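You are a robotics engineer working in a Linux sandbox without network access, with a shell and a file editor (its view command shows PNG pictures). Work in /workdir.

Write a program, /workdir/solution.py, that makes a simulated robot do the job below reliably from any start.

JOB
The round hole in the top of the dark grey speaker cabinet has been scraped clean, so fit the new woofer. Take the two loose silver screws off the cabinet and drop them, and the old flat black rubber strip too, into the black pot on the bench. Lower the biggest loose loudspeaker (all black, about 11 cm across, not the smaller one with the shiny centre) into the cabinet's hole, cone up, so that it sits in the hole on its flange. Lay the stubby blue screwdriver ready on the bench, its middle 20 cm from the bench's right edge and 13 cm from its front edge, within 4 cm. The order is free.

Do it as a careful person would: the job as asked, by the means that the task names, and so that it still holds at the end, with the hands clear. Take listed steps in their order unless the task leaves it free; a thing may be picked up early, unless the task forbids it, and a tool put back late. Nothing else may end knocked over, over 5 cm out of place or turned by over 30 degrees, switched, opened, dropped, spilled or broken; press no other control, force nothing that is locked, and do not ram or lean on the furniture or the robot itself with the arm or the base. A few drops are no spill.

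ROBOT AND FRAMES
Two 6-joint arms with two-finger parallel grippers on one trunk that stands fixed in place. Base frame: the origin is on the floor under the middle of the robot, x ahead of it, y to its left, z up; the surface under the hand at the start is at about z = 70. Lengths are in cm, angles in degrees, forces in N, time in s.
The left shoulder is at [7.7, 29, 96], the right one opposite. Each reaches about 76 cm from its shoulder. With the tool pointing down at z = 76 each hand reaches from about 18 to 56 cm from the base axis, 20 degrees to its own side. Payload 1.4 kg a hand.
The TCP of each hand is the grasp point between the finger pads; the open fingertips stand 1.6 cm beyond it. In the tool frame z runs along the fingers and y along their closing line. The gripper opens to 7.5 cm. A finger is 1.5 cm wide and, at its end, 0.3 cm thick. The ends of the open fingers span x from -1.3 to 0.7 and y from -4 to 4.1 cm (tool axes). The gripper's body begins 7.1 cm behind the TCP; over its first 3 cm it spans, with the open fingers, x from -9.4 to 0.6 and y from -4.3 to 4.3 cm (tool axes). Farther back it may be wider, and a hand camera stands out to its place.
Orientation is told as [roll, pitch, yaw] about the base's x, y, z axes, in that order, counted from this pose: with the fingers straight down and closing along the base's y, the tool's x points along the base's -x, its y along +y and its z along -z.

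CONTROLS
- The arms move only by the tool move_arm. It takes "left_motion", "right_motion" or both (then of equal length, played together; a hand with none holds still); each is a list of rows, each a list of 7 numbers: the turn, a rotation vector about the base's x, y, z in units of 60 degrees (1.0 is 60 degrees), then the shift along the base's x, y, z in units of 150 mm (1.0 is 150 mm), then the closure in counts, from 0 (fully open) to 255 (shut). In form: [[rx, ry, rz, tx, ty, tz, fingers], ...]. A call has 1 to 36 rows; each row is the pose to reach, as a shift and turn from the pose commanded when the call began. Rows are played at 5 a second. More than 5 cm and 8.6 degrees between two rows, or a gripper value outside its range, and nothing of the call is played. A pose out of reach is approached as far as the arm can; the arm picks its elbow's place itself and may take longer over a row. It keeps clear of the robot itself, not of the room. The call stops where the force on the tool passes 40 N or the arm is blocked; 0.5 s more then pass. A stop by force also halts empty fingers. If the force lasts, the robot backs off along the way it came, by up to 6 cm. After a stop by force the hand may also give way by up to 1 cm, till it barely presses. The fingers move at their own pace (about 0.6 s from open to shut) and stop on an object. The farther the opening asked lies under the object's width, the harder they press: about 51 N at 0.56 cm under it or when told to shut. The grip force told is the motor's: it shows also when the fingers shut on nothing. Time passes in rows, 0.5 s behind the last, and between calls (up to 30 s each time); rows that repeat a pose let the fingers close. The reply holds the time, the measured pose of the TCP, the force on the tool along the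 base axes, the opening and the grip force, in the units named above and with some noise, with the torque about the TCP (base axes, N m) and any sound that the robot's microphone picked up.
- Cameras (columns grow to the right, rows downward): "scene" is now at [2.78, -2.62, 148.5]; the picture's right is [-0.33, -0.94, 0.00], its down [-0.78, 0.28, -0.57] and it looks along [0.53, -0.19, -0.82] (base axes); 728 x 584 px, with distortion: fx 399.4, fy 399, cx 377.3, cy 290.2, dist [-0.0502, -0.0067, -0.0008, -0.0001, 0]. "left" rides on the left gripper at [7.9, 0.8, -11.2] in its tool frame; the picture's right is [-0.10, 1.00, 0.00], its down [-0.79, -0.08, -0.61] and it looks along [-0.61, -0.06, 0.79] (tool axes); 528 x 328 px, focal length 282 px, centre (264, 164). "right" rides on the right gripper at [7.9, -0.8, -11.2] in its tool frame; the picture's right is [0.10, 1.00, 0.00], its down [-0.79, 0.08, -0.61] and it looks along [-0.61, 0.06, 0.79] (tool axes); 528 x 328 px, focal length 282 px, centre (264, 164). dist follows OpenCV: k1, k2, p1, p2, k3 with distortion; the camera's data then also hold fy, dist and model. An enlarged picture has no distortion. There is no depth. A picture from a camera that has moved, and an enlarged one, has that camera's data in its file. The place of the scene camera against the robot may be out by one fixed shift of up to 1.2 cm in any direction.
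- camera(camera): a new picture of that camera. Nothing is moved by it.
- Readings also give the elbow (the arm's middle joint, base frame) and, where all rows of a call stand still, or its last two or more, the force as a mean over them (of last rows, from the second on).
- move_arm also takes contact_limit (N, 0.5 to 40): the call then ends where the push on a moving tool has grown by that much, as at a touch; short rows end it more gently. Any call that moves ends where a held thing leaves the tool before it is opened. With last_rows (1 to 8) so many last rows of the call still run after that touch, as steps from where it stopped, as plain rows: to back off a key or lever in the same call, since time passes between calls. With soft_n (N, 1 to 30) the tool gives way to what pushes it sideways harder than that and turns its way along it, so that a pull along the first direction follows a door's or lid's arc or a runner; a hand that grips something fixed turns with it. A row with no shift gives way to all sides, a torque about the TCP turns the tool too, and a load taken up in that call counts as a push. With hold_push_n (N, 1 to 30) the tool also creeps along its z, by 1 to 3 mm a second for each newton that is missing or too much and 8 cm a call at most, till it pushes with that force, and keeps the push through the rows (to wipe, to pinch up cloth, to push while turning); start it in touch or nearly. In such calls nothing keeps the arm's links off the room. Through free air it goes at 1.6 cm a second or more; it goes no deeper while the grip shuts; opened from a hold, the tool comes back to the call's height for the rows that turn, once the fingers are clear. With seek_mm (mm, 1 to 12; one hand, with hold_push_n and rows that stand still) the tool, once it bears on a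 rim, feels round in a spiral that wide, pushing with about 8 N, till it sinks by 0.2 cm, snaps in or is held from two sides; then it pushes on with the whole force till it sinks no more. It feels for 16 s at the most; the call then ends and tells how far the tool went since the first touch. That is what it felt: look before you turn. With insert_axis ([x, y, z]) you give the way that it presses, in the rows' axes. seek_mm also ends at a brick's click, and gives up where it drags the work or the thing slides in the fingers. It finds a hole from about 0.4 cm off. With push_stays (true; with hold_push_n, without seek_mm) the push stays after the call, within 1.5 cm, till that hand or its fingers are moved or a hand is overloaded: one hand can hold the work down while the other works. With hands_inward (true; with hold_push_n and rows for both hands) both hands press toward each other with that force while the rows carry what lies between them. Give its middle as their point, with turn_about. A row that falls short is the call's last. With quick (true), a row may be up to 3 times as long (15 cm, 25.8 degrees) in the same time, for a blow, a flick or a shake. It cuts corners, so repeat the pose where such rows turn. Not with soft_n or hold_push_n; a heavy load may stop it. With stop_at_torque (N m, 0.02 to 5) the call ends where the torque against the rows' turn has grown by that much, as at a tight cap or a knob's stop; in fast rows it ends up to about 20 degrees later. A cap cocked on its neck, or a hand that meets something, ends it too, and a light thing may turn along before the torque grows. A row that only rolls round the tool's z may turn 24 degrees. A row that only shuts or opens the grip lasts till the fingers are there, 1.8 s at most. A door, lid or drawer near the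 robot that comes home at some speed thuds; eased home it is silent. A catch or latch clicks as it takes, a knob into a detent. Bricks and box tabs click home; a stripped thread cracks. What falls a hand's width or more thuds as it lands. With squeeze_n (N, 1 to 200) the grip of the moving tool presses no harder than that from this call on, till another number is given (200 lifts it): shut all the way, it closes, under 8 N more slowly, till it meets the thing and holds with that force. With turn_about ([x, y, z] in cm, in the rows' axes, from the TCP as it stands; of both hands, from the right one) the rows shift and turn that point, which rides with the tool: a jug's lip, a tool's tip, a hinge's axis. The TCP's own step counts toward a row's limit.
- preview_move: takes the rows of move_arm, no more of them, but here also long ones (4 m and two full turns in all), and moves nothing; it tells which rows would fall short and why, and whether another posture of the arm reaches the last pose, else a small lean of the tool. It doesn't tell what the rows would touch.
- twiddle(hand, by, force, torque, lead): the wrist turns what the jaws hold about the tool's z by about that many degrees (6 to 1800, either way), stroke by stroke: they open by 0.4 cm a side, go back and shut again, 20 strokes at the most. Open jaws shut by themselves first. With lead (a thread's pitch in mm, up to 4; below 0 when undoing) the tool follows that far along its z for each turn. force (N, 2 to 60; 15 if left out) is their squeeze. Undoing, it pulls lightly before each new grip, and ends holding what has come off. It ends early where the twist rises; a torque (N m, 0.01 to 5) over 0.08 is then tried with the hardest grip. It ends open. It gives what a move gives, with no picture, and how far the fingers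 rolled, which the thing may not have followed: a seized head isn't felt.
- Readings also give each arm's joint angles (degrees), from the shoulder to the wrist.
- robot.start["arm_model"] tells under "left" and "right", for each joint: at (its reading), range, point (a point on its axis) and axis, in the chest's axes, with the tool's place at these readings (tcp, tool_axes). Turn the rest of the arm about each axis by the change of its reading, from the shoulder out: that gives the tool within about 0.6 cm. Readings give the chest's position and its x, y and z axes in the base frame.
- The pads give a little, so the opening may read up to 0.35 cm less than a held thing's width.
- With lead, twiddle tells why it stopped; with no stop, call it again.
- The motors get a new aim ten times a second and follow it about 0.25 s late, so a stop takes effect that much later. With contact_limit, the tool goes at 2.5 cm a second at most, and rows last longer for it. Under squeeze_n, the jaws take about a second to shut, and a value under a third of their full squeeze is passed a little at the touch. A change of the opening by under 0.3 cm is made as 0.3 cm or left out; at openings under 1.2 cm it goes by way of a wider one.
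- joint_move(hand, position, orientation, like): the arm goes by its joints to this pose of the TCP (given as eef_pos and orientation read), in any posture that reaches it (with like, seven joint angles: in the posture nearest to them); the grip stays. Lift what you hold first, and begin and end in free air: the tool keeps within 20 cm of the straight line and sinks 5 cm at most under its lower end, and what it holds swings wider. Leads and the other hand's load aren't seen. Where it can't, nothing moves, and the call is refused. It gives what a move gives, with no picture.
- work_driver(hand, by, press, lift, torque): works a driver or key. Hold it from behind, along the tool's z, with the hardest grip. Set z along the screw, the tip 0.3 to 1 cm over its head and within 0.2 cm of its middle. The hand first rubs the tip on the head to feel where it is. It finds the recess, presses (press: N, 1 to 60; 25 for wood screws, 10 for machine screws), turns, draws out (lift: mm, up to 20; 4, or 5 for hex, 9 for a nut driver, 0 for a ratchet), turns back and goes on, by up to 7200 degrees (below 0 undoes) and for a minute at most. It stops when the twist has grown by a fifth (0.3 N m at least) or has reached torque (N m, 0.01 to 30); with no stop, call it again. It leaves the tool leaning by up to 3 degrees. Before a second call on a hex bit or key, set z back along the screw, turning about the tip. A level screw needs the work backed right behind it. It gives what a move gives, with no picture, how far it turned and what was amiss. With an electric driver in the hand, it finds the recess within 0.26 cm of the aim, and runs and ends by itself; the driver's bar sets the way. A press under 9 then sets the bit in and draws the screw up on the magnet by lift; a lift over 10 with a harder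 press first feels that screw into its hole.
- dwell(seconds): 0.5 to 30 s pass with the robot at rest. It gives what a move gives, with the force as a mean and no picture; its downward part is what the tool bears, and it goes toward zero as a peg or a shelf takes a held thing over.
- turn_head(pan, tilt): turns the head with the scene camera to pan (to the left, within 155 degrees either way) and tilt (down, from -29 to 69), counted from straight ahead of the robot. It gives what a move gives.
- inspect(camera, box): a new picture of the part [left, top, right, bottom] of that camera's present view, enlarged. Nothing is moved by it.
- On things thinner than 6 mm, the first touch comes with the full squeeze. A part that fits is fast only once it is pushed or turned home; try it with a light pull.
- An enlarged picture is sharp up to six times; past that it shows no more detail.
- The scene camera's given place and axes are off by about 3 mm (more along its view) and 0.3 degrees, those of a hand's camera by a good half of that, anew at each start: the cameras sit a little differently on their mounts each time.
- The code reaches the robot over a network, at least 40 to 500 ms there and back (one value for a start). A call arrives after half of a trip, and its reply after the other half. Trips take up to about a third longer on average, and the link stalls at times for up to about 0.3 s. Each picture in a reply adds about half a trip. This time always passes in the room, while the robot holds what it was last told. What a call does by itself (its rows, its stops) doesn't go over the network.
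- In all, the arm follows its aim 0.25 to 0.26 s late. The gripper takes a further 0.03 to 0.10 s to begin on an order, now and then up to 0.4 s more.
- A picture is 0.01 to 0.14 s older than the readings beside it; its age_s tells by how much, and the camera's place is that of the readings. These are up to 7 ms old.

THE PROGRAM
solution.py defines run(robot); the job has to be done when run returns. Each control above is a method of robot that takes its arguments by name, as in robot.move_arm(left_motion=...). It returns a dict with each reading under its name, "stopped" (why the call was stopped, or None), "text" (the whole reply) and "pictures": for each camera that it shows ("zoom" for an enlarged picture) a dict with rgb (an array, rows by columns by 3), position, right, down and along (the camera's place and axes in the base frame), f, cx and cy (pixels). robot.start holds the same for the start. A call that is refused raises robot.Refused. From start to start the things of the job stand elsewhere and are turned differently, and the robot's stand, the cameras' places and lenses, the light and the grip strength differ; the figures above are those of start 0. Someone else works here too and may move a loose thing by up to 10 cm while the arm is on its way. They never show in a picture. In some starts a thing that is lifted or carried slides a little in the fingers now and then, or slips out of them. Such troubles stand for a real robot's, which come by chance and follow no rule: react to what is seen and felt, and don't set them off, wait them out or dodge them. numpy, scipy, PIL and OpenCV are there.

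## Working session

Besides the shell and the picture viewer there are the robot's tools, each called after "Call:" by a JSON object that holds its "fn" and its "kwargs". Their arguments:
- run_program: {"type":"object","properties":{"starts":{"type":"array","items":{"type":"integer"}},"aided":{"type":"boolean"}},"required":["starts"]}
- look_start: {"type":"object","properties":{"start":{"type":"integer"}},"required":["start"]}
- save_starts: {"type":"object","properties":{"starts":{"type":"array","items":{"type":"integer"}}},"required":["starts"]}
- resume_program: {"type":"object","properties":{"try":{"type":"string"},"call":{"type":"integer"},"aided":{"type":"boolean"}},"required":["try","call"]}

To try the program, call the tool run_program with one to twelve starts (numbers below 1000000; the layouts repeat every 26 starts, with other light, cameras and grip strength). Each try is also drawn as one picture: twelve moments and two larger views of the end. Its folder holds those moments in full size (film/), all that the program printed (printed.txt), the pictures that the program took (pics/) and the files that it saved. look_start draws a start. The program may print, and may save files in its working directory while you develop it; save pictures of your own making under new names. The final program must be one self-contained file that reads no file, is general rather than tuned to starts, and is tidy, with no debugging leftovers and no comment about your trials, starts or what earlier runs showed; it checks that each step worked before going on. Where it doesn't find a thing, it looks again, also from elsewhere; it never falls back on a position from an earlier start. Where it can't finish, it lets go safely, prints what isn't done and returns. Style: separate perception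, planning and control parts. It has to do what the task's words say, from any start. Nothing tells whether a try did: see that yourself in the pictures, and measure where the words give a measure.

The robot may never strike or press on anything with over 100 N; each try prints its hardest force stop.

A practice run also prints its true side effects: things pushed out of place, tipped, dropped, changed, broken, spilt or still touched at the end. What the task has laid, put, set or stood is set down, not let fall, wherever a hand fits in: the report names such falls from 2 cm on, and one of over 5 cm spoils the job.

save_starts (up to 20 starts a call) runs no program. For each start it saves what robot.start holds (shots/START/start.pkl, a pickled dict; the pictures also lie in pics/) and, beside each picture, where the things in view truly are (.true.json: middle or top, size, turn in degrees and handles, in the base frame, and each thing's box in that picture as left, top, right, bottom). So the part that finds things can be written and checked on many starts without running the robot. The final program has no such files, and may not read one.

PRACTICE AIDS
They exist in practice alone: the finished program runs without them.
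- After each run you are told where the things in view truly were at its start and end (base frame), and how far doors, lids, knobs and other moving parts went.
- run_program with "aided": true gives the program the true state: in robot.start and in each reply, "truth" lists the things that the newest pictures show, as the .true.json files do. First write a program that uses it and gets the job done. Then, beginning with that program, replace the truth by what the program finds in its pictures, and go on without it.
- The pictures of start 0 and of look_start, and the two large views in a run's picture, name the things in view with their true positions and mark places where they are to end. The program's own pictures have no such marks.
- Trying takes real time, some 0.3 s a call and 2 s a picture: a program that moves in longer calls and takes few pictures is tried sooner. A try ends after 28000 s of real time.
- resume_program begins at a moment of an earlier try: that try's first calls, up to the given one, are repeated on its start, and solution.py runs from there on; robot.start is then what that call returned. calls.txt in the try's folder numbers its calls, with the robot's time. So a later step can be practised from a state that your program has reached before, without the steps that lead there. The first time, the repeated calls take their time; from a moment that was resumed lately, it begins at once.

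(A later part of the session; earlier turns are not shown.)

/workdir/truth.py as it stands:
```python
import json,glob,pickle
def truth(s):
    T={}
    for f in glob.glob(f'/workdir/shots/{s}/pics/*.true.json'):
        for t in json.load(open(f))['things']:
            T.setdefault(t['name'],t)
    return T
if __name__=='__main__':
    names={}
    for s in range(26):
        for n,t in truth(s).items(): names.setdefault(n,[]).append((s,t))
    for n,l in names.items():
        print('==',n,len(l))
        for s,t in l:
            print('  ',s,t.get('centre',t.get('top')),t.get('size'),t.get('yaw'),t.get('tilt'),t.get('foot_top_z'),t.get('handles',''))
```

View /tmp/m0.png

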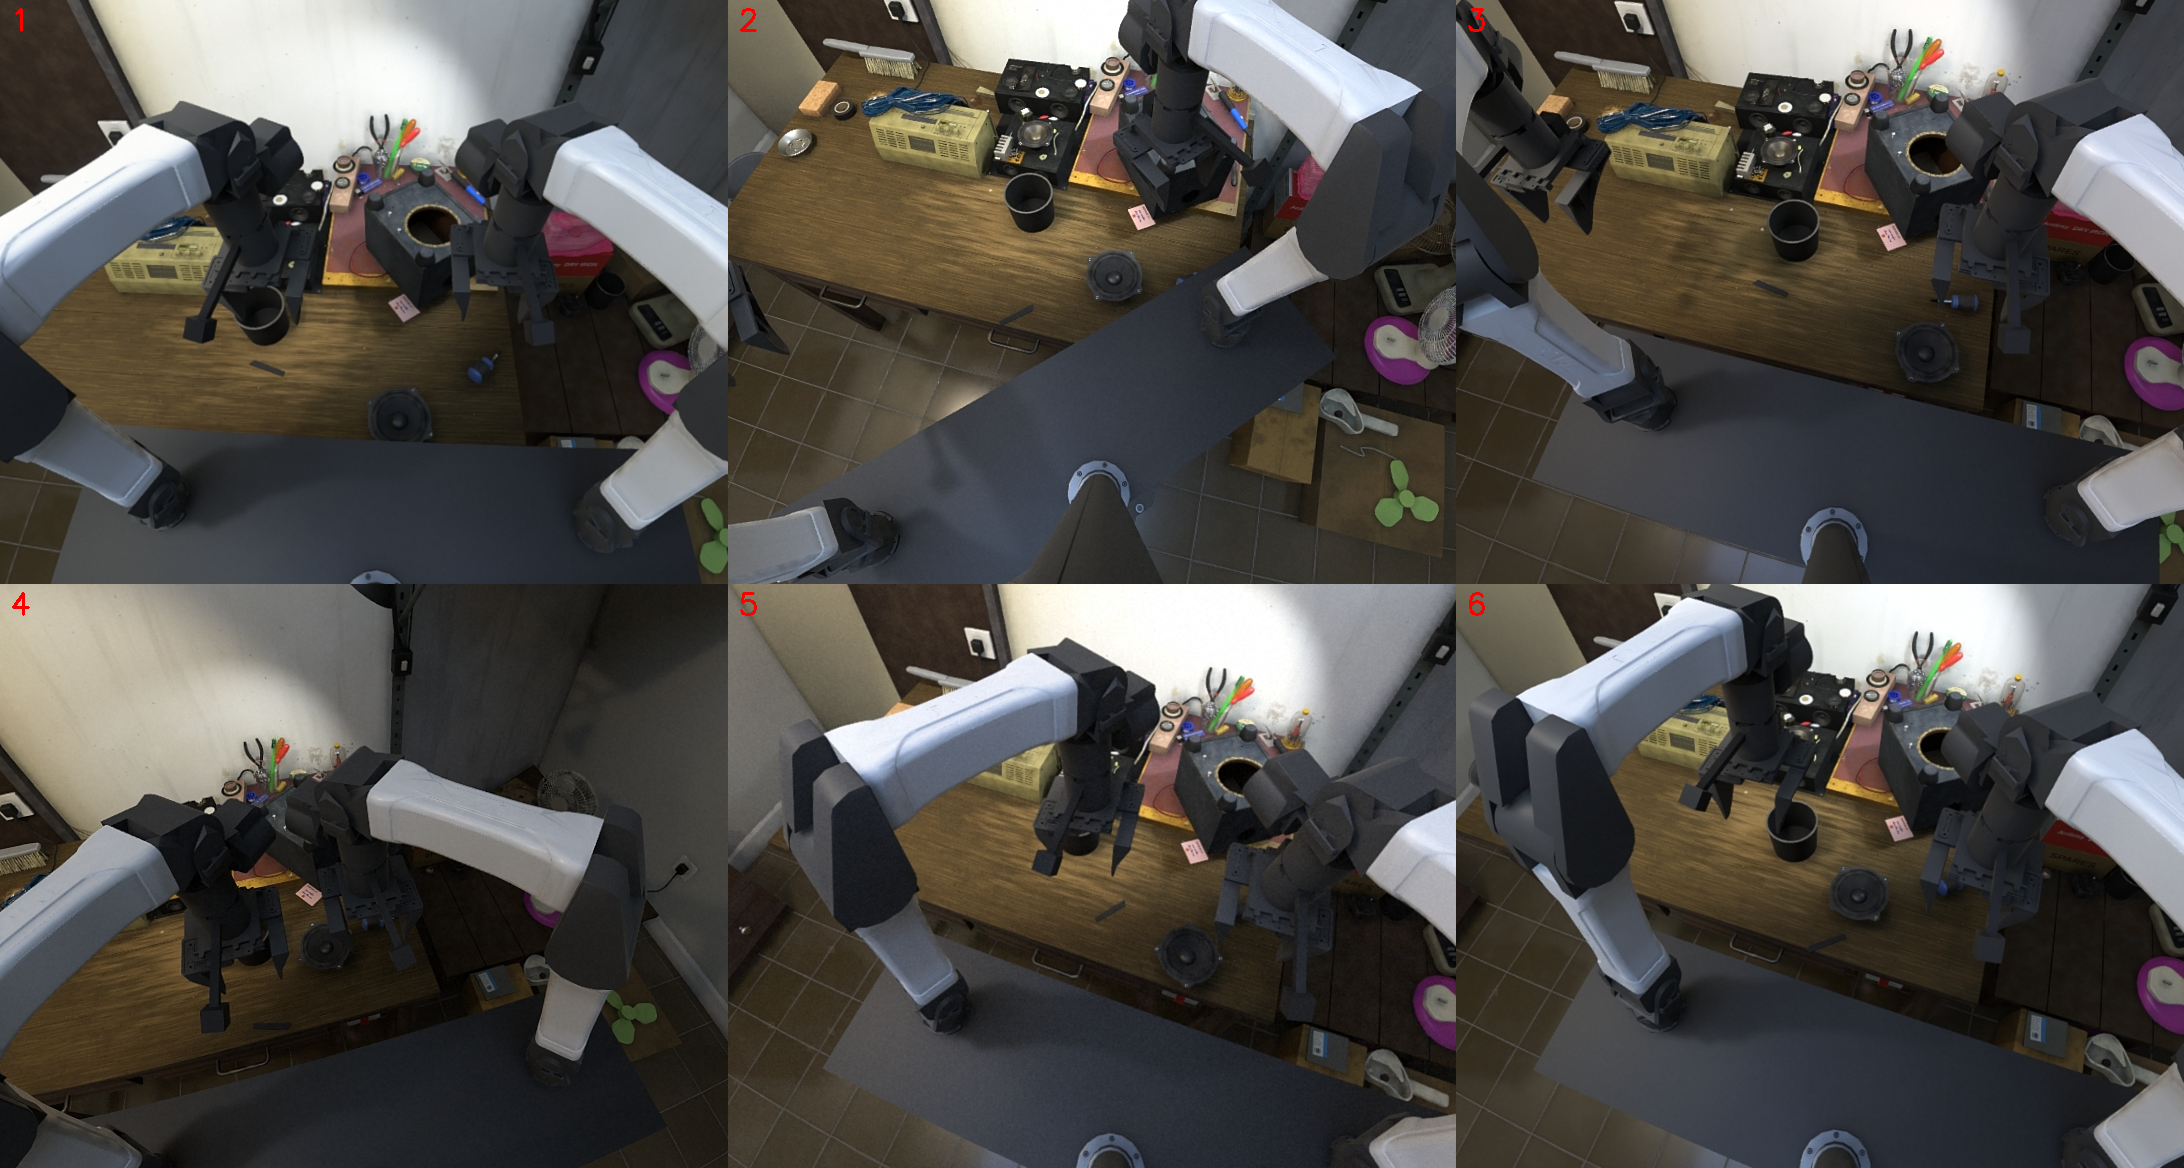

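```bash
cd /workdir; mkdir -p dev; mv truth.py dev/; cat > dev/kin0.py <<'E'
import pickle,numpy as np
from scipy.spatial.transform import Rotation as Rot
for s in range(26):
    S=pickle.load(open(f'/workdir/shots/{s}/start.pkl','rb'))
    p=S['pictures']['scene']
    print(s,S['left_eef_pos'],S['left_orientation'],S['right_eef_pos'],S['right_orientation'],S['head pan, tilt'],p['position'],p['f'],S['pictures']['left']['f'],S['chest position'])
E
python3 dev/kin0.py
cat > solution.py <<'E'
import numpy as np, json, os, sys
def proj(p,X):
    d=np.array(X)-p['position']; z=d@p['along']
    return np.array([p['cx']+p['f']*(d@p['right'])/z,p['cy']+p['f']*(d@p['down'])/z])
def run(robot):
    print(os.getcwd(), os.listdir('.'), os.path.exists('/workdir/dev'), sys.version)
    T={t['name']:t for t in robot.start['truth']}
    for h,s in (('left',1),('right',-1)):
        try:
            r=robot.joint_move(hand=h,position=[22,s*52,106],orientation=[0,0,s*40]); print(r['text'])
        except robot.Refused as e: print('refused',e)
    r=robot.turn_head(pan=0,tilt=52)
    print(r['text'],list(r['pictures']))
    r=robot.camera(camera='scene'); print(r['text'])
    p=r['pictures']['scene']
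    for t in r['truth']: T[t['name']]=t
    for n,w in (('subwoofer cabinet',62),('new four-inch woofer',50),('stubby screwdriver',50),('black rubber strip',50),('low black pot',50)):
        c=np.array(T[n]['centre']); 
        if 'cab' in n: c[2]=86
        u,v=proj(p,c)
        r=robot.inspect(camera='scene',box=[int(u-w),int(v-w*.8),int(u+w),int(v+w*.8)])
        z=r['pictures']['zoom']; print(r['text'],{k:(v if k!='rgb' else v.shape) for k,v in z.items()})
        for t in r['truth']: T[t['name']]=t
    for t in T.values(): print(t)
E
```

```text
0 [30.14, 14.03, 101.36] [-0.5, 0.0, -0.3] [30.3, -13.89, 101.37] [0.2, -0.2, 0.2] [-19.5, 55.6] [  2.78  -2.62 148.5 ] 399.4 281.8 [0.01, -0.0, 95.99]
1 [28.84, 16.45, 101.34] [-0.4, 0.2, -0.3] [30.02, -14.34, 101.33] [0.4, 0.1, 0.1] [2.5, 57.3] [  3.     0.33 148.26] 400.7 281.8 [-0.01, 0.01, 96.0]
2 [30.28, 29.78, 101.21] [-0.5, 0.9, -0.5] [23.96, -31.22, 101.24] [-0.2, 0.2, 0.5] [-30.8, 66.8] [  0.82  -3.24 147.11] 393.8 281.8 [-0.0, -0.01, 95.99]
3 [25.13, 47.24, 101.2] [0.7, 0.0, 0.1] [25.66, -9.59, 101.33] [0.1, -0.4, 0.1] [13.6, 64.8] [  1.82   1.56 147.33] 416.1 281.8 [0.01, -0.01, 96.0]
4 [25.45, 10.1, 101.31] [0.0, -0.3, -0.2] [26.32, -7.52, 101.36] [0.0, -0.5, 0.2] [-15.3, 53.0] [  3.25  -2.15 148.86] 370.3 281.8 [0.02, 0.0, 96.01]
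5 [29.31, 15.89, 101.37] [-0.3, 0.2, 0.0] [25.57, -9.59, 101.23] [-0.6, 0.2, 0.2] [19.6, 59.2] [  2.34   2.47 148.01] 398.4 281.8 [-0.01, 0.0, 95.99]
6 [31.79, 23.73, 101.41] [0.0, -0.9, 0.0] [26.61, -5.54, 101.39] [0.4, 0.2, 0.2] [18.6, 61.3] [  2.13   2.25 147.76] 425.1 281.8 [-0.01, -0.01, 96.0]
7 [26.3, 7.47, 101.34] [0.0, -0.3, -0.2] [30.32, -13.64, 101.34] [0.5, 0.1, 0.2] [6.3, 67.6] [  1.57   0.68 147.03] 410.4 281.8 [0.01, 0.0, 96.0]
8 [29.84, 15.01, 101.37] [0.1, -0.3, -0.2] [26.22, -7.93, 101.32] [-0.1, -0.4, 0.3] [-2.6, 52.5] [  3.59  -0.38 148.93] 362.1 281.8 [-0.01, -0.01, 96.01]
9 [30.46, 13.31, 101.38] [-0.5, 0.0, -0.1] [29.88, -15.35, 101.64] [0.2, -0.7, 0.2] [1.0, 54.1] [3.390e+00 1.400e-01 1.487e+02] 391.5 281.8 [0.0, -0.01, 95.98]
10 [25.82, 8.44, 101.38] [-0.6, 0.2, -0.3] [29.34, -15.67, 101.3] [0.2, 0.2, 0.2] [-0.3, 61.4] [ 2.4800e+00 -3.0000e-02  1.4775e+02] 362.3 281.8 [-0.01, -0.0, 96.01]
11 [29.34, 16.19, 101.33] [0.2, -0.5, 0.0] [26.02, -8.61, 101.36] [0.0, -0.4, 0.1] [-0.9, 62.2] [ 2.3700e+00 -1.2000e-01  1.4764e+02] 412.8 281.8 [-0.0, -0.0, 96.01]
12 [29.33, 16.08, 101.32] [0.1, -0.2, -0.1] [30.31, -14.63, 101.67] [0.5, -1.1, 0.1] [-20.0, 52.5] [  3.1   -2.8  148.93] 355.9 281.8 [-0.0, -0.01, 96.0]
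13 [26.39, 7.29, 101.31] [0.2, -0.3, -0.2] [28.47, -17.21, 101.3] [0.3, 0.1, 0.1] [-7.4, 59.2] [  2.71  -0.96 148.03] 370.4 281.8 [0.02, 0.02, 96.01]
14 [26.11, 7.57, 101.41] [-0.5, 0.1, -0.2] [29.09, -16.22, 101.36] [0.5, -0.2, -0.7] [10.7, 59.6] [  2.59   1.36 147.97] 382.5 281.8 [0.0, -0.01, 96.02]
15 [25.37, 9.91, 101.37] [-0.4, 0.1, -0.1] [25.64, -9.74, 101.35] [0.0, -0.4, 0.0] [-1.4, 52.1] [  3.64  -0.2  148.99] 380.4 281.8 [0.0, 0.01, 96.0]
16 [25.42, 9.74, 101.32] [-0.4, 0.1, -0.2] [30.12, -15.1, 101.67] [0.4, -1.2, 0.1] [-14.5, 53.9] [  3.17  -2.   148.72] 364.1 281.8 [0.0, -0.02, 96.01]
17 [29.23, 16.33, 101.29] [0.3, -0.3, -0.1] [26.48, -6.08, 101.4] [0.5, 0.1, 0.1] [-11.7, 56.2] [  2.98  -1.58 148.41] 429.2 281.8 [0.01, -0.01, 96.0]
18 [29.29, 15.73, 101.38] [-0.6, -0.1, -0.2] [25.27, -10.59, 101.28] [0.3, -0.4, 0.0] [8.9, 60.5] [  2.5    1.11 147.84] 419.7 281.8 [-0.02, -0.01, 95.99]
19 [28.92, 16.56, 101.35] [-0.6, -0.2, 0.0] [26.65, -5.92, 101.38] [-0.1, -0.4, 0.1] [10.5, 58.0] [  2.8    1.38 148.17] 398.7 281.8 [0.02, 0.01, 95.98]
20 [29.11, 16.5, 101.29] [0.2, -0.2, -0.2] [25.33, -9.94, 101.35] [0.5, 0.1, 0.1] [11.3, 63.0] [  2.12   1.34 147.55] 379.5 281.8 [0.01, -0.01, 96.01]
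21 [29.39, 15.58, 101.38] [-0.5, 0.0, -0.2] [26.58, -6.16, 101.41] [0.0, -0.2, 0.3] [5.1, 61.2] [  2.48   0.64 147.77] 375.2 281.8 [-0.01, -0.01, 96.01]
22 [25.99, 46.34, 101.07] [0.8, 0.1, 0.3] [25.43, -9.97, 101.32] [-0.1, -0.2, 0.3] [-11.8, 59.4] [  2.58  -1.5  147.98] 431.6 281.8 [-0.0, -0.0, 95.99]
23 [26.22, 7.78, 101.37] [0.2, -0.3, -0.2] [30.64, -13.3, 101.29] [-0.3, -0.2, 0.2] [6.8, 65.0] [  1.93   0.77 147.32] 363.8 281.8 [-0.02, -0.01, 96.01]
24 [30.26, 14.25, 101.33] [0.2, -0.4, -0.2] [26.24, -7.55, 101.31] [-0.2, -0.2, 0.2] [-11.9, 64.9] [  1.84  -1.36 147.32] 358.0 281.8 [-0.0, 0.02, 96.01]
25 [29.19, 16.25, 101.33] [0.2, -0.2, -0.1] [25.83, -9.04, 101.31] [-0.1, -0.3, 0.2] [-10.9, 58.3] [  2.75  -1.42 148.14] 381.3 281.8 [0.01, 0.0, 96.0]
```

Call:
{"fn": "run_program", "kwargs": {"starts": [0], "aided": true}}

```text
start 0: the program ran to its end; ended at 6 s after 9 calls; force stops 0; side effects: none; picture: runs/003_start0/film.png
truly, at the start (base frame, cm): black rubber strip middle [35.0, 5.2, 70.1], turned -161.0 degrees; new four-inch woofer middle [30.4, -7.2, 72.4], turned 78.0 degrees; round woofer hole top [63.8, -8.7, 82.3], turned -54.0 degrees; stubby screwdriver middle [41.0, -18.2, 71.6], turned -98.0 degrees; repair bench top top [56.5, 34.8, 70.0], turned -90.0 degrees; low black pot middle [50.0, 16.3, 74.3], turned 85.0 degrees; pink repair ticket middle [54.0, -3.8, 70.1], its own corners [[55.1, -0.2, 70.0], [50.3, -3.8, 70.0], [52.9, -7.4, 70.0], [57.7, -3.9, 70.0]], 100% lying open; terminal tag middle [61.4, 21.8, 75.1], turned -40.0 degrees; subwoofer cabinet middle [65.7, -7.3, 80.8], turned -54.0 degrees; right bench drawer middle [37.5, 18.0, 59.7], slid to 0.0 (shut 0.0, open 28.0); amplifier board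 middle [60.6, 29.7, 76.6], turned -90.0 degrees; three-inch woofer middle [64.9, 24.4, 76.7], turned -78.0 degrees; radio volume knob middle [59.1, 41.0, 80.6], turned to 0.0 degrees (shut 0.0, open 270.0)
truly, at the end (base frame, cm): black rubber strip middle [35.0, 5.2, 70.1], turned -161.0 degrees; new four-inch woofer middle [30.4, -7.2, 72.4], turned 78.0 degrees; round woofer hole top [63.8, -8.7, 82.3], turned -54.0 degrees; stubby screwdriver middle [41.0, -18.2, 71.6], turned -98.0 degrees; repair bench top top [56.5, 34.8, 70.0], turned -90.0 degrees; low black pot middle [50.0, 16.3, 74.3], turned 85.0 degrees; pink repair ticket middle [54.0, -3.8, 70.1], its own corners [[55.1, -0.2, 70.0], [50.3, -3.8, 70.0], [52.9, -7.4, 70.0], [57.7, -3.9, 70.0]], 100% lying open; iron socket switch middle [22.2, -10.0, 61.1], turned to -12.0 degrees (shut -12.0, open 12.0); terminal tag middle [61.4, 21.8, 75.1], turned -40.0 degrees; subwoofer cabinet middle [65.7, -7.3, 80.8], turned -54.0 degrees; right bench drawer middle [37.5, 18.0, 59.7], slid to 0.0 (shut 0.0, open 28.0); amplifier board middle [60.6, 29.7, 76.6], turned -90.0 degrees; three-inch woofer middle [64.9, 24.4, 76.7], turned -78.0 degrees; radio volume knob middle [59.1, 41.0, 80.6], turned to 0.0 degrees (shut 0.0, open 270.0)
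truly, parts that move: right bench drawer slides from 0 (shut) to 280 (open) mm: 0 at the start, 0 to 0 on the way, 0 at the end; radio volume knob turns from 0 (shut) to 270 (open) degrees: 0 at the start, 0 to 0 on the way, 0 at the end; iron socket switch turns from -12 (shut) to 12 (open) degrees: -12 at the start, -12 to -12 on the way, -12 at the end
array([-0.0017, -1.    ,  0.    ]), 'down': array([-0.7879,  0.0013, -0.6158]), 'along': array([ 0.6158, -0.001 , -0.7879]), 'f': 2873.8, 'cx': 908.9, 'cy': -20.5, 'age_s': 0.052, 'rgb': (581, 728, 3)}
{'name': 'black rubber strip', 'centre': [35.0, 5.2, 70.1], 'size': [7.9, 1.4, 0.3], 'yaw': -161.0, 'tilt': 0, 'foot_top_z': [70.0, 70.3]}
{'name': 'new four-inch woofer', 'centre': [30.4, -7.2, 72.4], 'size': [11.5, 11.5, 4.8], 'yaw': 78.0, 'tilt': 0, 'foot_top_z': [70.0, 74.8]}
{'name': 'round woofer hole', 'top': [63.8, -8.7, 82.3], 'size': [10.6, 10.6], 'yaw': -54.0}
{'name': 'stubby screwdriver', 'centre': [41.0, -18.2, 71.6], 'size': [9.5, 3.6, 3.3], 'yaw': -98.0, 'tilt': 0, 'foot_top_z': [70.0, 73.3], 'handles': [[41.3, -15.6, 71.6]]}
{'name': 'repair bench top', 'top': [56.5, 34.8, 70.0], 'size': [124.0, 71.0], 'yaw': -90.0}
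{'name': 'low black pot', 'centre': [50.0, 16.3, 74.3], 'size': [10.4, 10.1, 8.5], 'yaw': 85.0, 'tilt': 0, 'foot_top_z': [70.0, 78.5]}
{'name': 'pink repair ticket', 'centre': [54.0, -3.8, 70.1], 'corners': [[57.7, -3.9, 70.0], [55.1, -0.2, 70.0], [50.3, -3.8, 70.0], [52.9, -7.4, 70.0]], 'top_z': 70.1, 'own_corners': [[55.1, -0.2, 70.0], [50.3, -3.8, 70.0], [52.9, -7.4, 70.0], [57.7, -3.9, 70.0]], 'lies_open': 1.0}
{'name': 'terminal tag', 'centre': [61.4, 21.8, 75.1], 'size': [1.9, 1.4, 0.1], 'yaw': -40.0, 'tilt': 0, 'foot_top_z': [75.0, 75.1]}
{'name': 'subwoofer cabinet', 'centre': [65.7, -7.3, 80.8], 'size': [17.2, 21.1, 17.3], 'yaw': -54.0, 'tilt': 0, 'foot_top_z': [72.2, 89.5]}
{'name': 'right bench drawer', 'centre': [37.5, 18.0, 59.7], 'handles': [[18.7, 18.0, 61.0]], 'moves': 'slides', 'axis': [-1.0, 0.0, 0.0], 'now': 0.0, 'shut_open': [0.0, 28.0]}
{'name': 'amplifier board', 'centre': [60.6, 29.7, 76.6], 'size': [6.6, 5.3, 3.2], 'yaw': -90.0, 'tilt': 0, 'foot_top_z': [75.0, 78.2]}
{'name': 'three-inch woofer', 'centre': [64.9, 24.4, 76.7], 'size': [8.3, 8.3, 3.4], 'yaw': -78.0, 'tilt': 0, 'foot_top_z': [75.0, 78.4]}
{'name': 'radio volume knob', 'centre': [59.1, 41.0, 80.6], 'handles': [[59.1, 41.0, 80.8]], 'moves': 'turns', 'axis': [0.0, 0.0, -1.0], 'pivot': [59.1, 41.0, 80.0], 'now': 0.0, 'shut_open': [0.0, 270.0]}
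{'name': 'iron socket switch', 'centre': [22.2, -10.0, 61.1], 'moves': 'turns', 'axis': [0.0, -1.0, 0.0], 'pivot': [22.5, -10.0, 61.0], 'now': -12.0, 'shut_open': [-12.0, 12.0]}
{'name': 'old screw', 'centre': [61.2, -1.8, 87.6], 'size': [0.7, 0.7, 1.4], 'yaw': -90.0, 'tilt': 0, 'foot_top_z': [86.9, 88.3]}
```

```bash
cd /workdir; ls runs/003_start0 runs/003_start0/*/; head -c 5000 runs/003_start0/printed.txt; cat runs/003_start0/calls.txt; grep -h screw runs/003_start0/pics/*.true.json | head -3
```

```text
runs/003_start0:
calls.txt
film
film.png
pics
printed.txt
solution.py

runs/003_start0/film/:
00_0s.png
01_0s.png
02_0s.png
03_3s.png
04_3s.png
05_3s.png
06_3s.png
07_3s.png
08_3s.png
09_6s.png
10_6s.png
11_6s.png

runs/003_start0/pics/:
000_left.json
000_left.png
000_right.json
000_right.png
000_scene.json
000_scene.png
004_scene.json
004_scene.png
005_zoom.json
005_zoom.png
006_zoom.json
006_zoom.png
007_zoom.json
007_zoom.png
008_zoom.json
008_zoom.png
009_zoom.json
009_zoom.png
/workdir/runs/003_start0 ['.link', 'solution.py', 'printed.txt', 'pics'] True 3.13.15 (main, Aug  5 2026, 12:25:43) [GCC 15.3.0]
refused it found no way there; nothing moved
refused it found no way there; nothing moved
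time_s: 2.2
left_eef_pos: [30.14, 14.04, 101.36]
left_orientation: [-0.5, 0.0, -0.3]
left_ft_force: [0.4, -0.9, -0.3]
left_torque: [0.0, 0.01, -0.01]
left_finger_gap: 7.49
left_grasp_force: 0.2
left_joint angles: [29.0, 12.3, 0.0, 83.2, 84.2, 89.5, 28.7]
left_elbow: [12.69, 26.27, 121.8]
right_eef_pos: [30.31, -13.89, 101.37]
right_orientation: [0.2, -0.2, 0.2]
right_ft_force: [-0.4, -0.4, -0.3]
right_torque: [-0.01, -0.01, 0.01]
right_finger_gap: 7.49
right_grasp_force: 0.2
right_joint angles: [29.3, 12.8, 0.0, 82.6, 84.4, 89.9, 29.1]
right_elbow: [12.9, -26.21, 121.7]
chest position: [0.01, -0.0, 95.99]
chest axes: [[1.0, 0.0, 0.0], [0.0, 1.0, 0.0], [0.0, 0.0, 1.0]]
head pan, tilt: [-0.1, 52.0] []
taken
5.83 times; it has an f, cx and cy of its own {'position': array([ 3.65e+00, -1.00e-02,  1.49e+02]), 'right': array([-0.0017, -1.    ,  0.    ]), 'down': array([-0.7879,  0.0013, -0.6158]), 'along': array([ 0.6158, -0.001 , -0.7879]), 'f': 2330.2, 'cx': 177.7, 'cy': 564.4, 'age_s': 0.04, 'rgb': (581, 728, 3)}
7.07 times; it has an f, cx and cy of its own {'position': array([ 3.65e+00, -1.00e-02,  1.49e+02]), 'right': array([-0.0017, -1.    ,  0.    ]), 'down': array([-0.7879,  0.0013, -0.6158]), 'along': array([ 0.6158, -0.001 , -0.7879]), 'f': 2824.1, 'cx': 100.8, 'cy': -673.6, 'age_s': 0.024, 'rgb': (581, 728, 3)}
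7.12 times; it has an f, cx and cy of its own {'position': array([ 3.65e+00, -1.00e-02,  1.49e+02]), 'right': array([-0.0017, -1.    ,  0.    ]), 'down': array([-0.7879,  0.0013, -0.6158]), 'along': array([ 0.6158, -0.001 , -0.7879]), 'f': 2843.8, 'cx': -252.6, 'cy': -327.1, 'age_s': 0.054, 'rgb': (581, 728, 3)}
7.12 times; it has an f, cx and cy of its own {'position': array([ 3.65e+00, -1.00e-02,  1.49e+02]), 'right': array([-0.0017, -1.    ,  0.    ]), 'down': array([-0.7879,  0.0013, -0.6158]), 'along': array([ 0.6158, -0.001 , -0.7879]), 'f': 2843.8, 'cx': 553.0, 'cy': -548.9, 'age_s': 0.048, 'rgb': (581, 728, 3)}
7.20 times; it has an f, cx and cy of its own {'position': array([ 3.65e+00, -1.00e-02,  1.49e+02]), 'right': array([-0.0017, -1.    ,  0.    ]), 'down': array([-0.7879,  0.0013, -0.6158]), 'along': array([ 0.6158, -0.001 , -0.7879]), 'f': 2873.8, 'cx': 908.9, 'cy': -20.5, 'age_s': 0.052, 'rgb': (581, 728, 3)}
{'name': 'black rubber strip', 'centre': [35.0, 5.2, 70.1], 'size': [7.9, 1.4, 0.3], 'yaw': -161.0, 'tilt': 0, 'foot_top_z': [70.0, 70.3]}
{'name': 'new four-inch woofer', 'centre': [30.4, -7.2, 72.4], 'size': [11.5, 11.5, 4.8], 'yaw': 78.0, 'tilt': 0, 'foot_top_z': [70.0, 74.8]}
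{'name': 'round woofer hole', 'top': [63.8, -8.7, 82.3], 'size': [10.6, 10.6], 'yaw': -54.0}
{'name': 'stubby screwdriver', 'centre': [41.0, -18.2, 71.6], 'size': [9.5, 3.6, 3.3], 'yaw': -98.0, 'tilt': 0, 'foot_top_z': [70.0, 73.3], 'handles': [[41.3, -15.6, 71.6]]}
{'name': 'repair bench top', 'top': [56.5, 34.8, 70.0], 'size': [124.0, 71.0], 'yaw': -90.0}
{'name': 'low black pot', 'centre': [50.0, 16.3, 74.3], 'size': [10.4, 10.1, 8.5], 'yaw': 85.0, 'tilt': 0, 'foot_top_z': [70.0, 78.5]}
{'name': 'pink repair ticket', 'centre': [54.0, -3.8, 70.1], 'corners': [[57.7, -3.9, 70.0], [55.1, -0.2, 70.0], [50.3, -3.8, 70.0], [52.9, -7.4, 70.0]], 'top_z': 70.1, 'own_corners': [[55.1, -0.2, 70.0], [50.3, -3.8, 70.0], [52.9, -7.4, 70.0], [57.7, -3.9, 70.0]], 'lies_open': 1.0}
{'name': 'terminal tag', 'centre': [61.4, 21.8, 75.1], 'size': [1.9, 1.4, 0.1], 'yaw': -40.0, 'tilt': 0, 'foot_top_z': [75.0, 75.1]}
{'name': 'subwoofer cabinet', 'centre': [65.7, -7.3, 80.8], 'size': [17.2, 21.1, 17.3], 'yaw': -54.0, 'tilt': 0, 'foot_top_z': [72.2, 89.5]}
{'name': 'right bench drawer', 'centre': [37.5, 18.0, 59.7], 'handles': [[18.7, 18.0, 61.0]], 'moves': 'slides', 'axis': [-1.0, 0.0, 0.0], 'now': 0.0, 'shut_open': [0.0, 28.0]}
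{'name': 'amplifier board', 'centre': [60.6, 29.7, 76.6], 'size': [6.6, 5.3, 3.2], 'yaw': -90.0, 'tilt': 0, 'foot_top_z': [75.0, 78.2]}
{'name': 'three-inch woofer', 'centre': [64.9, 24.4, 76.7], 'size': [8.3, 8.3, 3.4], 'yaw': -78.0, 'tilt': 0, 'foot_top_z': [75.0, 78.4]}
{'name': 'radio volume knob', 'centre': [59.1, 41.0, 80.6], 'handles': [[59.1, 41.0, 80.8]], 'moves': 'turns', 'axis': [0.0, 0.0, -1.0], 'pivot': [59.1, 41.0, 80.0], 'now': 0.0, 'shut_open': [0.0, 270.0]}
{'name': 'iron socket switch', 'centre': [22.2, -10.0, 61.1], 'moves': 'turns', 'axis': [0.0, -1.0, 0.0], 'pivot': [22.5, -10.0, 61.0], 'now': -12.0, 'shut_open': [-12.0, 12.0]}
{'name': 'old screw', 'centre': [61.2, -1.8, 87.6], 'size': [0.7, 0.7, 1.4], 'yaw': -90.0, 'tilt': 0, 'foot_top_z': [86.9, 88.3]}
1 2.2 s turn_head
2 2.5 s camera
3 3.1 s inspect
4 3.7 s inspect
5 4.2 s inspect
6 4.8 s inspect
7 5.3 s inspectgrep: runs/003_start0/pics/*.true.json: No such file or directory
```

```bash
cd /workdir; cat > dev/mont.py <<'E'
import sys,cv2,numpy as np
# mont.py out cols width gamma files...
out,cols,w,g=sys.argv[1],int(sys.argv[2]),int(sys.argv[3]),float(sys.argv[4])
ims=[]
for f in sys.argv[5:]:
    i=cv2.imread(f); i=cv2.resize(i,(w,int(i.shape[0]*w/i.shape[1])),interpolation=cv2.INTER_AREA if w<i.shape[1] else cv2.INTER_CUBIC)
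    i=(255*(i/255.)**g).astype(np.uint8)
    cv2.putText(i,f.replace('runs/','').replace('pics/','')[-34:],(4,14),0,.45,(0,255,255),1); ims.append(i)
while len(ims)%cols: ims.append(np.zeros((2,w,3),np.uint8))
rows=[]
for k in range(0,len(ims),cols):
    r=ims[k:k+cols]; h=max(i.shape[0] for i in r)
    rows.append(np.hstack([np.pad(i,((0,h-i.shape[0]),(0,0),(0,0))) for i in r]))
cv2.imwrite(out,np.vstack(rows))
E
python3 dev/mont.py /tmp/a.png 2 728 0.6 runs/003_start0/pics/00[5-9]_zoom.png runs/003_start0/film/11_6s.png
```

```text
(no output)
```

View /tmp/a.png

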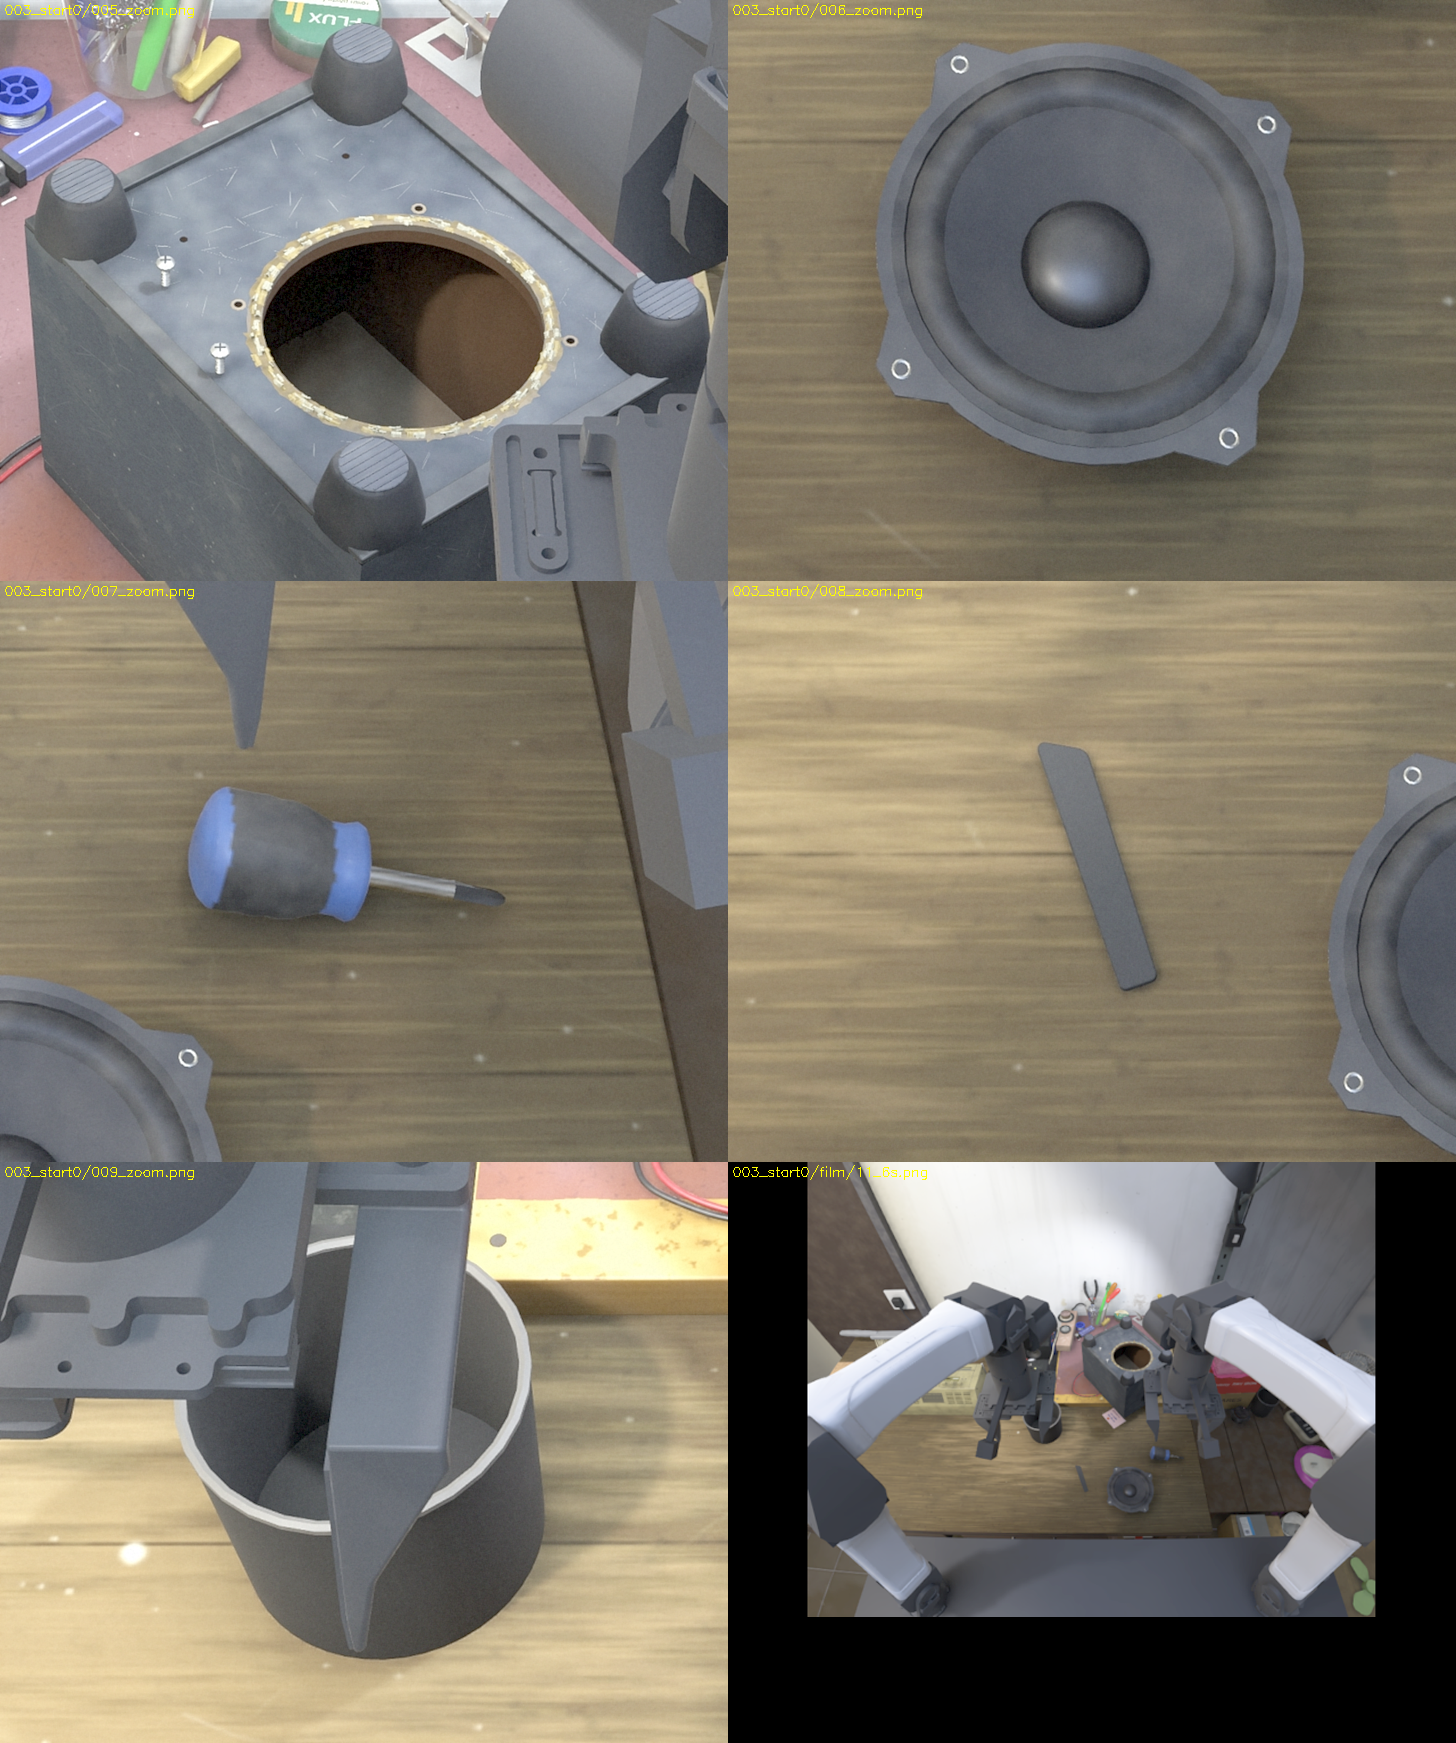

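View /workdir/runs/003_start0/film.png

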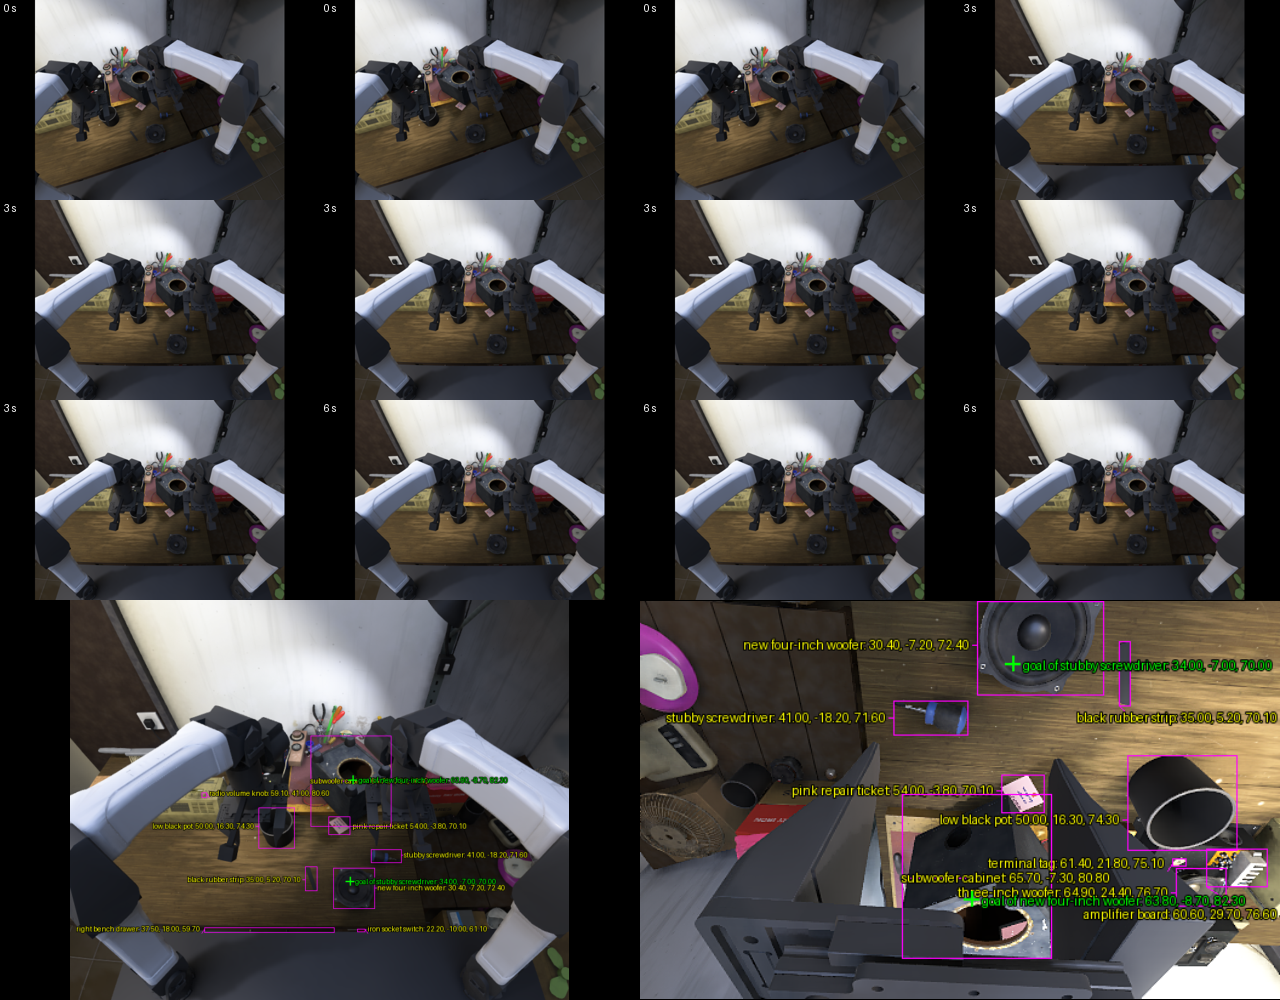

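```bash
cd /workdir; cat > dev/lib.py <<'E'
import numpy as np, cv2, pickle, json
from scipy.spatial.transform import Rotation as Rot
R0=np.diag([-1.,1,-1])
def rv(v): return Rot.from_rotvec(v).as_matrix()
def rz(d): return rv([0,0,np.radians(d)])
def ry(d): return rv([0,np.radians(d),0])
def rx(d): return rv([np.radians(d),0,0])
def unit(v): v=np.asarray(v,float); return v/np.linalg.norm(v)
def rpy2R(o): return Rot.from_euler('xyz',o,degrees=True).as_matrix()@R0
def R2rpy(R): return Rot.from_matrix(R@R0.T).as_euler('xyz',degrees=True)
def tool(az,lean,roll=0):
    "fingers lean from straight down toward azimuth az; roll about the tool's z"
    return rz(az)@ry(-lean)@R0@rz(roll)
class Kin:
    def __init__(s,m,chest=(0,0,96.)):
        s.at=np.array(m['at']); s.rng=np.array(m['range']); s.pt=np.array(m['point'])+chest; s.ax=np.array(m['axis'])
        s.tcp=np.array(m['tcp'])+chest; s.R=np.array(m['tool_axes']).T
    def fk(s,q,full=False):
        R=np.eye(3); t=np.zeros(3); P=[];A=[]
        for i in range(7):
            P.append(R@s.pt[i]+t); A.append(R@s.ax[i])
            Q=rv(s.ax[i]*np.radians(q[i]-s.at[i])); t=t+R@(s.pt[i]-Q@s.pt[i]); R=R@Q
        if full: return R@s.tcp+t,R@s.R,np.array(P),np.array(A)
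        return R@s.tcp+t,R@s.R
    def ik(s,p,R,q=None,n=60):
        q=np.array(s.at if q is None else q,float)
        for _ in range(n):
            x,Q,P,A=s.fk(q,True)
            e=np.r_[p-x,20*Rot.from_matrix(R@Q.T).as_rotvec()]
            if np.linalg.norm(e)<1e-2: break
            J=np.vstack([np.cross(A,x-P).T,20*A.T])
            d=np.degrees(np.linalg.solve(J.T@J+.5*np.eye(7),J.T@e))
            q=np.clip(q+d*min(1,20/abs(d).max()),s.rng[:,0],s.rng[:,1])
        return q,np.linalg.norm(e)
def proj(p,X):
    d=np.asarray(X,float)-p['position']; z=d@p['along']
    x,y=(d@p['right'])/z,(d@p['down'])/z
    if 'dist' in p:
        k1,k2,p1,p2,k3=p['dist']; r=x*x+y*y; k=1+k1*r+k2*r*r+k3*r**3
        x,y=x*k+2*p1*x*y+p2*(r+2*x*x),y*k+p1*(r+2*y*y)+2*p2*x*y
    return np.stack([p['cx']+p['f']*x,p['cy']+p.get('fy',p['f'])*y],-1)
def ray(p,uv):
    uv=np.asarray(uv,float); K=np.array([[p['f'],0,p['cx']],[0,p.get('fy',p['f']),p['cy']],[0,0,1]])
    n=cv2.undistortPoints(uv.reshape(-1,1,2),K,np.array(p.get('dist',np.zeros(5)),float)).reshape(uv.shape)
    return n[...,:1]*p['right']+n[...,1:]*p['down']+p['along']
def onz(p,uv,z):
    d=ray(p,uv); return p['position']+d*((z-p['position'][2])/d[...,2:])
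def load(f):
    p={k:(np.array(v) if isinstance(v,list) else v) for k,v in json.load(open(f[:-4]+'.json')).items()}
    p['rgb']=cv2.imread(f)[...,::-1].copy(); return p
class Bot:
    def __init__(s,robot):
        s.r=robot; s.last=robot.start; s.T={}
        am=robot.start.get('arm_model') or pickle.load(open('/workdir/shots/0/start.pkl','rb'))['arm_model']
        s.kin={h:Kin(am[h]) for h in am}
        s.grip={h:(255 if s.last[h+'_grasp_force']>3 else 255*(1-s.last[h+'_finger_gap']/7.5)) for h in am}
        s.note(robot.start)
    def note(s,r):
        if 'left_eef_pos' in r: s.last=r
        for t in r.get('truth',[]) or []: s.T[t['name']]=t
        return r
    def pose(s,h): return np.array(s.last[h+'_eef_pos']),rpy2R(s.last[h+'_orientation'])
    def show(s,h,tag=''):
        r=s.last; print(tag,h,'t',r['time_s'],r[h+'_eef_pos'],r[h+'_orientation'],'F',r[h+'_ft_force'],'T',r[h+'_torque'],'gap',r[h+'_finger_gap'],r[h+'_grasp_force'],'q',r[h+'_joint angles'],r['stopped'] or '')
    def rows(s,h,poses,step=4.,turn=7.5):
        p0,Q0=s.pose(h); a,A=p0,Q0; out=[]
        for b,B in poses:
            b=np.array(b,float); w=Rot.from_matrix(B@A.T).as_rotvec()
            n=int(max(1,np.ceil(np.linalg.norm(b-a)/step),np.ceil(np.degrees(np.linalg.norm(w))/turn)))
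            for k in range(1,n+1):
                out.append([*(np.degrees(Rot.from_matrix(rv(w*k/n)@A@Q0.T).as_rotvec())/60),*((a+(b-a)*k/n-p0)/15),s.grip[h]])
            a,A=b,B
        return [[float(x) for x in r] for r in out]
    def go(s,h,p=None,R=None,gap=None,step=4.,turn=7.5,hold=0,tag='go',**kw):
        if gap is not None: s.grip[h]=float(np.clip(255*(1-gap/7.5),0,255))
        p=s.pose(h)[0] if p is None else p; R=s.pose(h)[1] if R is None else R
        while True:
            rows=s.rows(h,[(p,R)],step,turn); rows+=rows[-1:]*hold
            r=s.note(s.r.move_arm(**{h+'_motion':rows[:36]},**kw))
            if len(rows)<=36 or r['stopped']: break
        if tag: s.show(h,tag+str(np.round(p,2)))
        return r
    def cam(s,c):
        r=s.note(s.r.camera(camera=c)); return r['pictures'][c]
    def zoom(s,c,pic,X,w):
        u,v=proj(pic,X); H,W=pic['rgb'].shape[:2]; hh=w*H/W
        u=np.clip(u,w,W-w); v=np.clip(v,hh,H-hh)
        return s.note(s.r.inspect(camera=c,box=[int(u-w),int(v-hh),int(u+w),int(v+hh)]))['pictures']['zoom']
E
cat > /tmp/k.py <<'E'
import sys; sys.path.insert(0,'/workdir/dev')
from lib import *
np.set_printoptions(precision=2,suppress=True)
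S=pickle.load(open('/workdir/shots/0/start.pkl','rb'))
K=Kin(S['arm_model']['right'])
for q in ([0,0,0,2,0,90,0],[0,90,0,2,0,90,0],[0,0,0,90,0,90,0],[0,0,0,90,88,90,0]):
    x,R,P,A=K.fk(q,True); print(q,x,'\n',P)
for z in (71,75,88):
  for roll in (0,60,90,115):
    out=[]
    for lean in (0,15,30,45,60,75,90):
        ok=[r for r in np.arange(8,80,1.) if K.ik(np.array([6+r,-30,z]),tool(0,lean,roll),q=[0,40,0,90,0,90,0])[1]<.05]
        out.append((lean,int(min(ok)),int(max(ok))) if ok else (lean,))
    print(z,roll,out)
E
time python3 /tmp/k.py
```

```text
[0, 0, 0, 2, 0, 90, 0] [  8.09 -30.   170.96] 
 [[  6.   -30.    91.91]
 [  8.   -30.    96.  ]
 [  8.   -30.    96.  ]
 [  8.   -30.   122.4 ]
 [  2.86 -30.   147.1 ]
 [ -0.83 -30.   154.63]
 [  3.24 -30.   158.02]]
[0, 90, 0, 2, 0, 90, 0] [ 82.96 -30.    95.91] 
 [[  6.   -30.    91.91]
 [  8.   -30.    96.  ]
 [  8.   -30.    96.  ]
 [ 34.4  -30.    96.  ]
 [ 59.1  -30.   101.14]
 [ 66.62 -30.01 104.83]
 [ 70.02 -30.   100.75]]
[0, 0, 0, 90, 0, 90, 0] [ 56.53 -30.   124.  ] 
 [[  6.   -30.    91.91]
 [  8.   -30.    96.  ]
 [  8.   -30.    96.  ]
 [  8.   -30.   122.4 ]
 [ 32.5  -30.   128.4 ]
 [ 39.9  -30.01 132.35]
 [ 43.43 -30.   128.4 ]]
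[0, 0, 0, 90, 88, 90, 0] [ 28.95 -30.   104.23] 
 [[  6.   -30.    91.91]
 [  8.   -30.    96.  ]
 [  8.   -30.    96.  ]
 [  8.   -30.   122.4 ]
 [ 32.5  -30.   128.4 ]
 [ 36.71 -30.01 121.15]
 [ 32.88 -30.   117.48]]
71 0 [(0, 8, 49), (15, 13, 55), (30, 19, 61), (45, 24, 67), (60, 36, 71), (75, 49, 73), (90, 59, 73)]
71 60 [(0, 8, 51), (15, 14, 57), (30, 20, 63), (45, 26, 68), (60, 8, 72), (75, 10, 73), (90, 60, 72)]
71 90 [(0, 10, 53), (15, 16, 59), (30, 21, 65), (45, 8, 69), (60, 8, 72), (75, 9, 73), (90, 10, 71)]
71 115 [(0, 12, 55), (15, 18, 61), (30, 22, 66), (45, 8, 70), (60, 9, 73), (75, 11, 72), (90, 11, 69)]
75 0 [(0, 8, 49), (15, 12, 55), (30, 19, 61), (45, 25, 67), (60, 33, 72), (75, 47, 74), (90, 59, 74)]
75 60 [(0, 8, 51), (15, 14, 57), (30, 20, 63), (45, 25, 68), (60, 8, 72), (75, 10, 74), (90, 59, 74)]
75 90 [(0, 9, 53), (15, 16, 59), (30, 22, 65), (45, 26, 70), (60, 8, 73), (75, 9, 74), (90, 10, 73)]
75 115 [(0, 11, 55), (15, 18, 61), (30, 24, 67), (45, 8, 71), (60, 9, 74), (75, 11, 74), (90, 11, 72)]
88 0 [(0, 8, 46), (15, 8, 53), (30, 8, 59), (45, 13, 66), (60, 24, 71), (75, 33, 75), (90, 50, 77)]
88 60 [(0, 8, 48), (15, 8, 55), (30, 8, 61), (45, 8, 67), (60, 8, 72), (75, 10, 76), (90, 52, 77)]
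88 90 [(0, 8, 50), (15, 8, 57), (30, 8, 63), (45, 8, 69), (60, 8, 74), (75, 9, 76), (90, 10, 76)]
88 115 [(0, 8, 52), (15, 8, 59), (30, 8, 65), (45, 8, 71), (60, 9, 75), (75, 13, 77), (90, 11, 76)]
real	0m59.764s
user	0m59.715s
sys	0m0.091s
```

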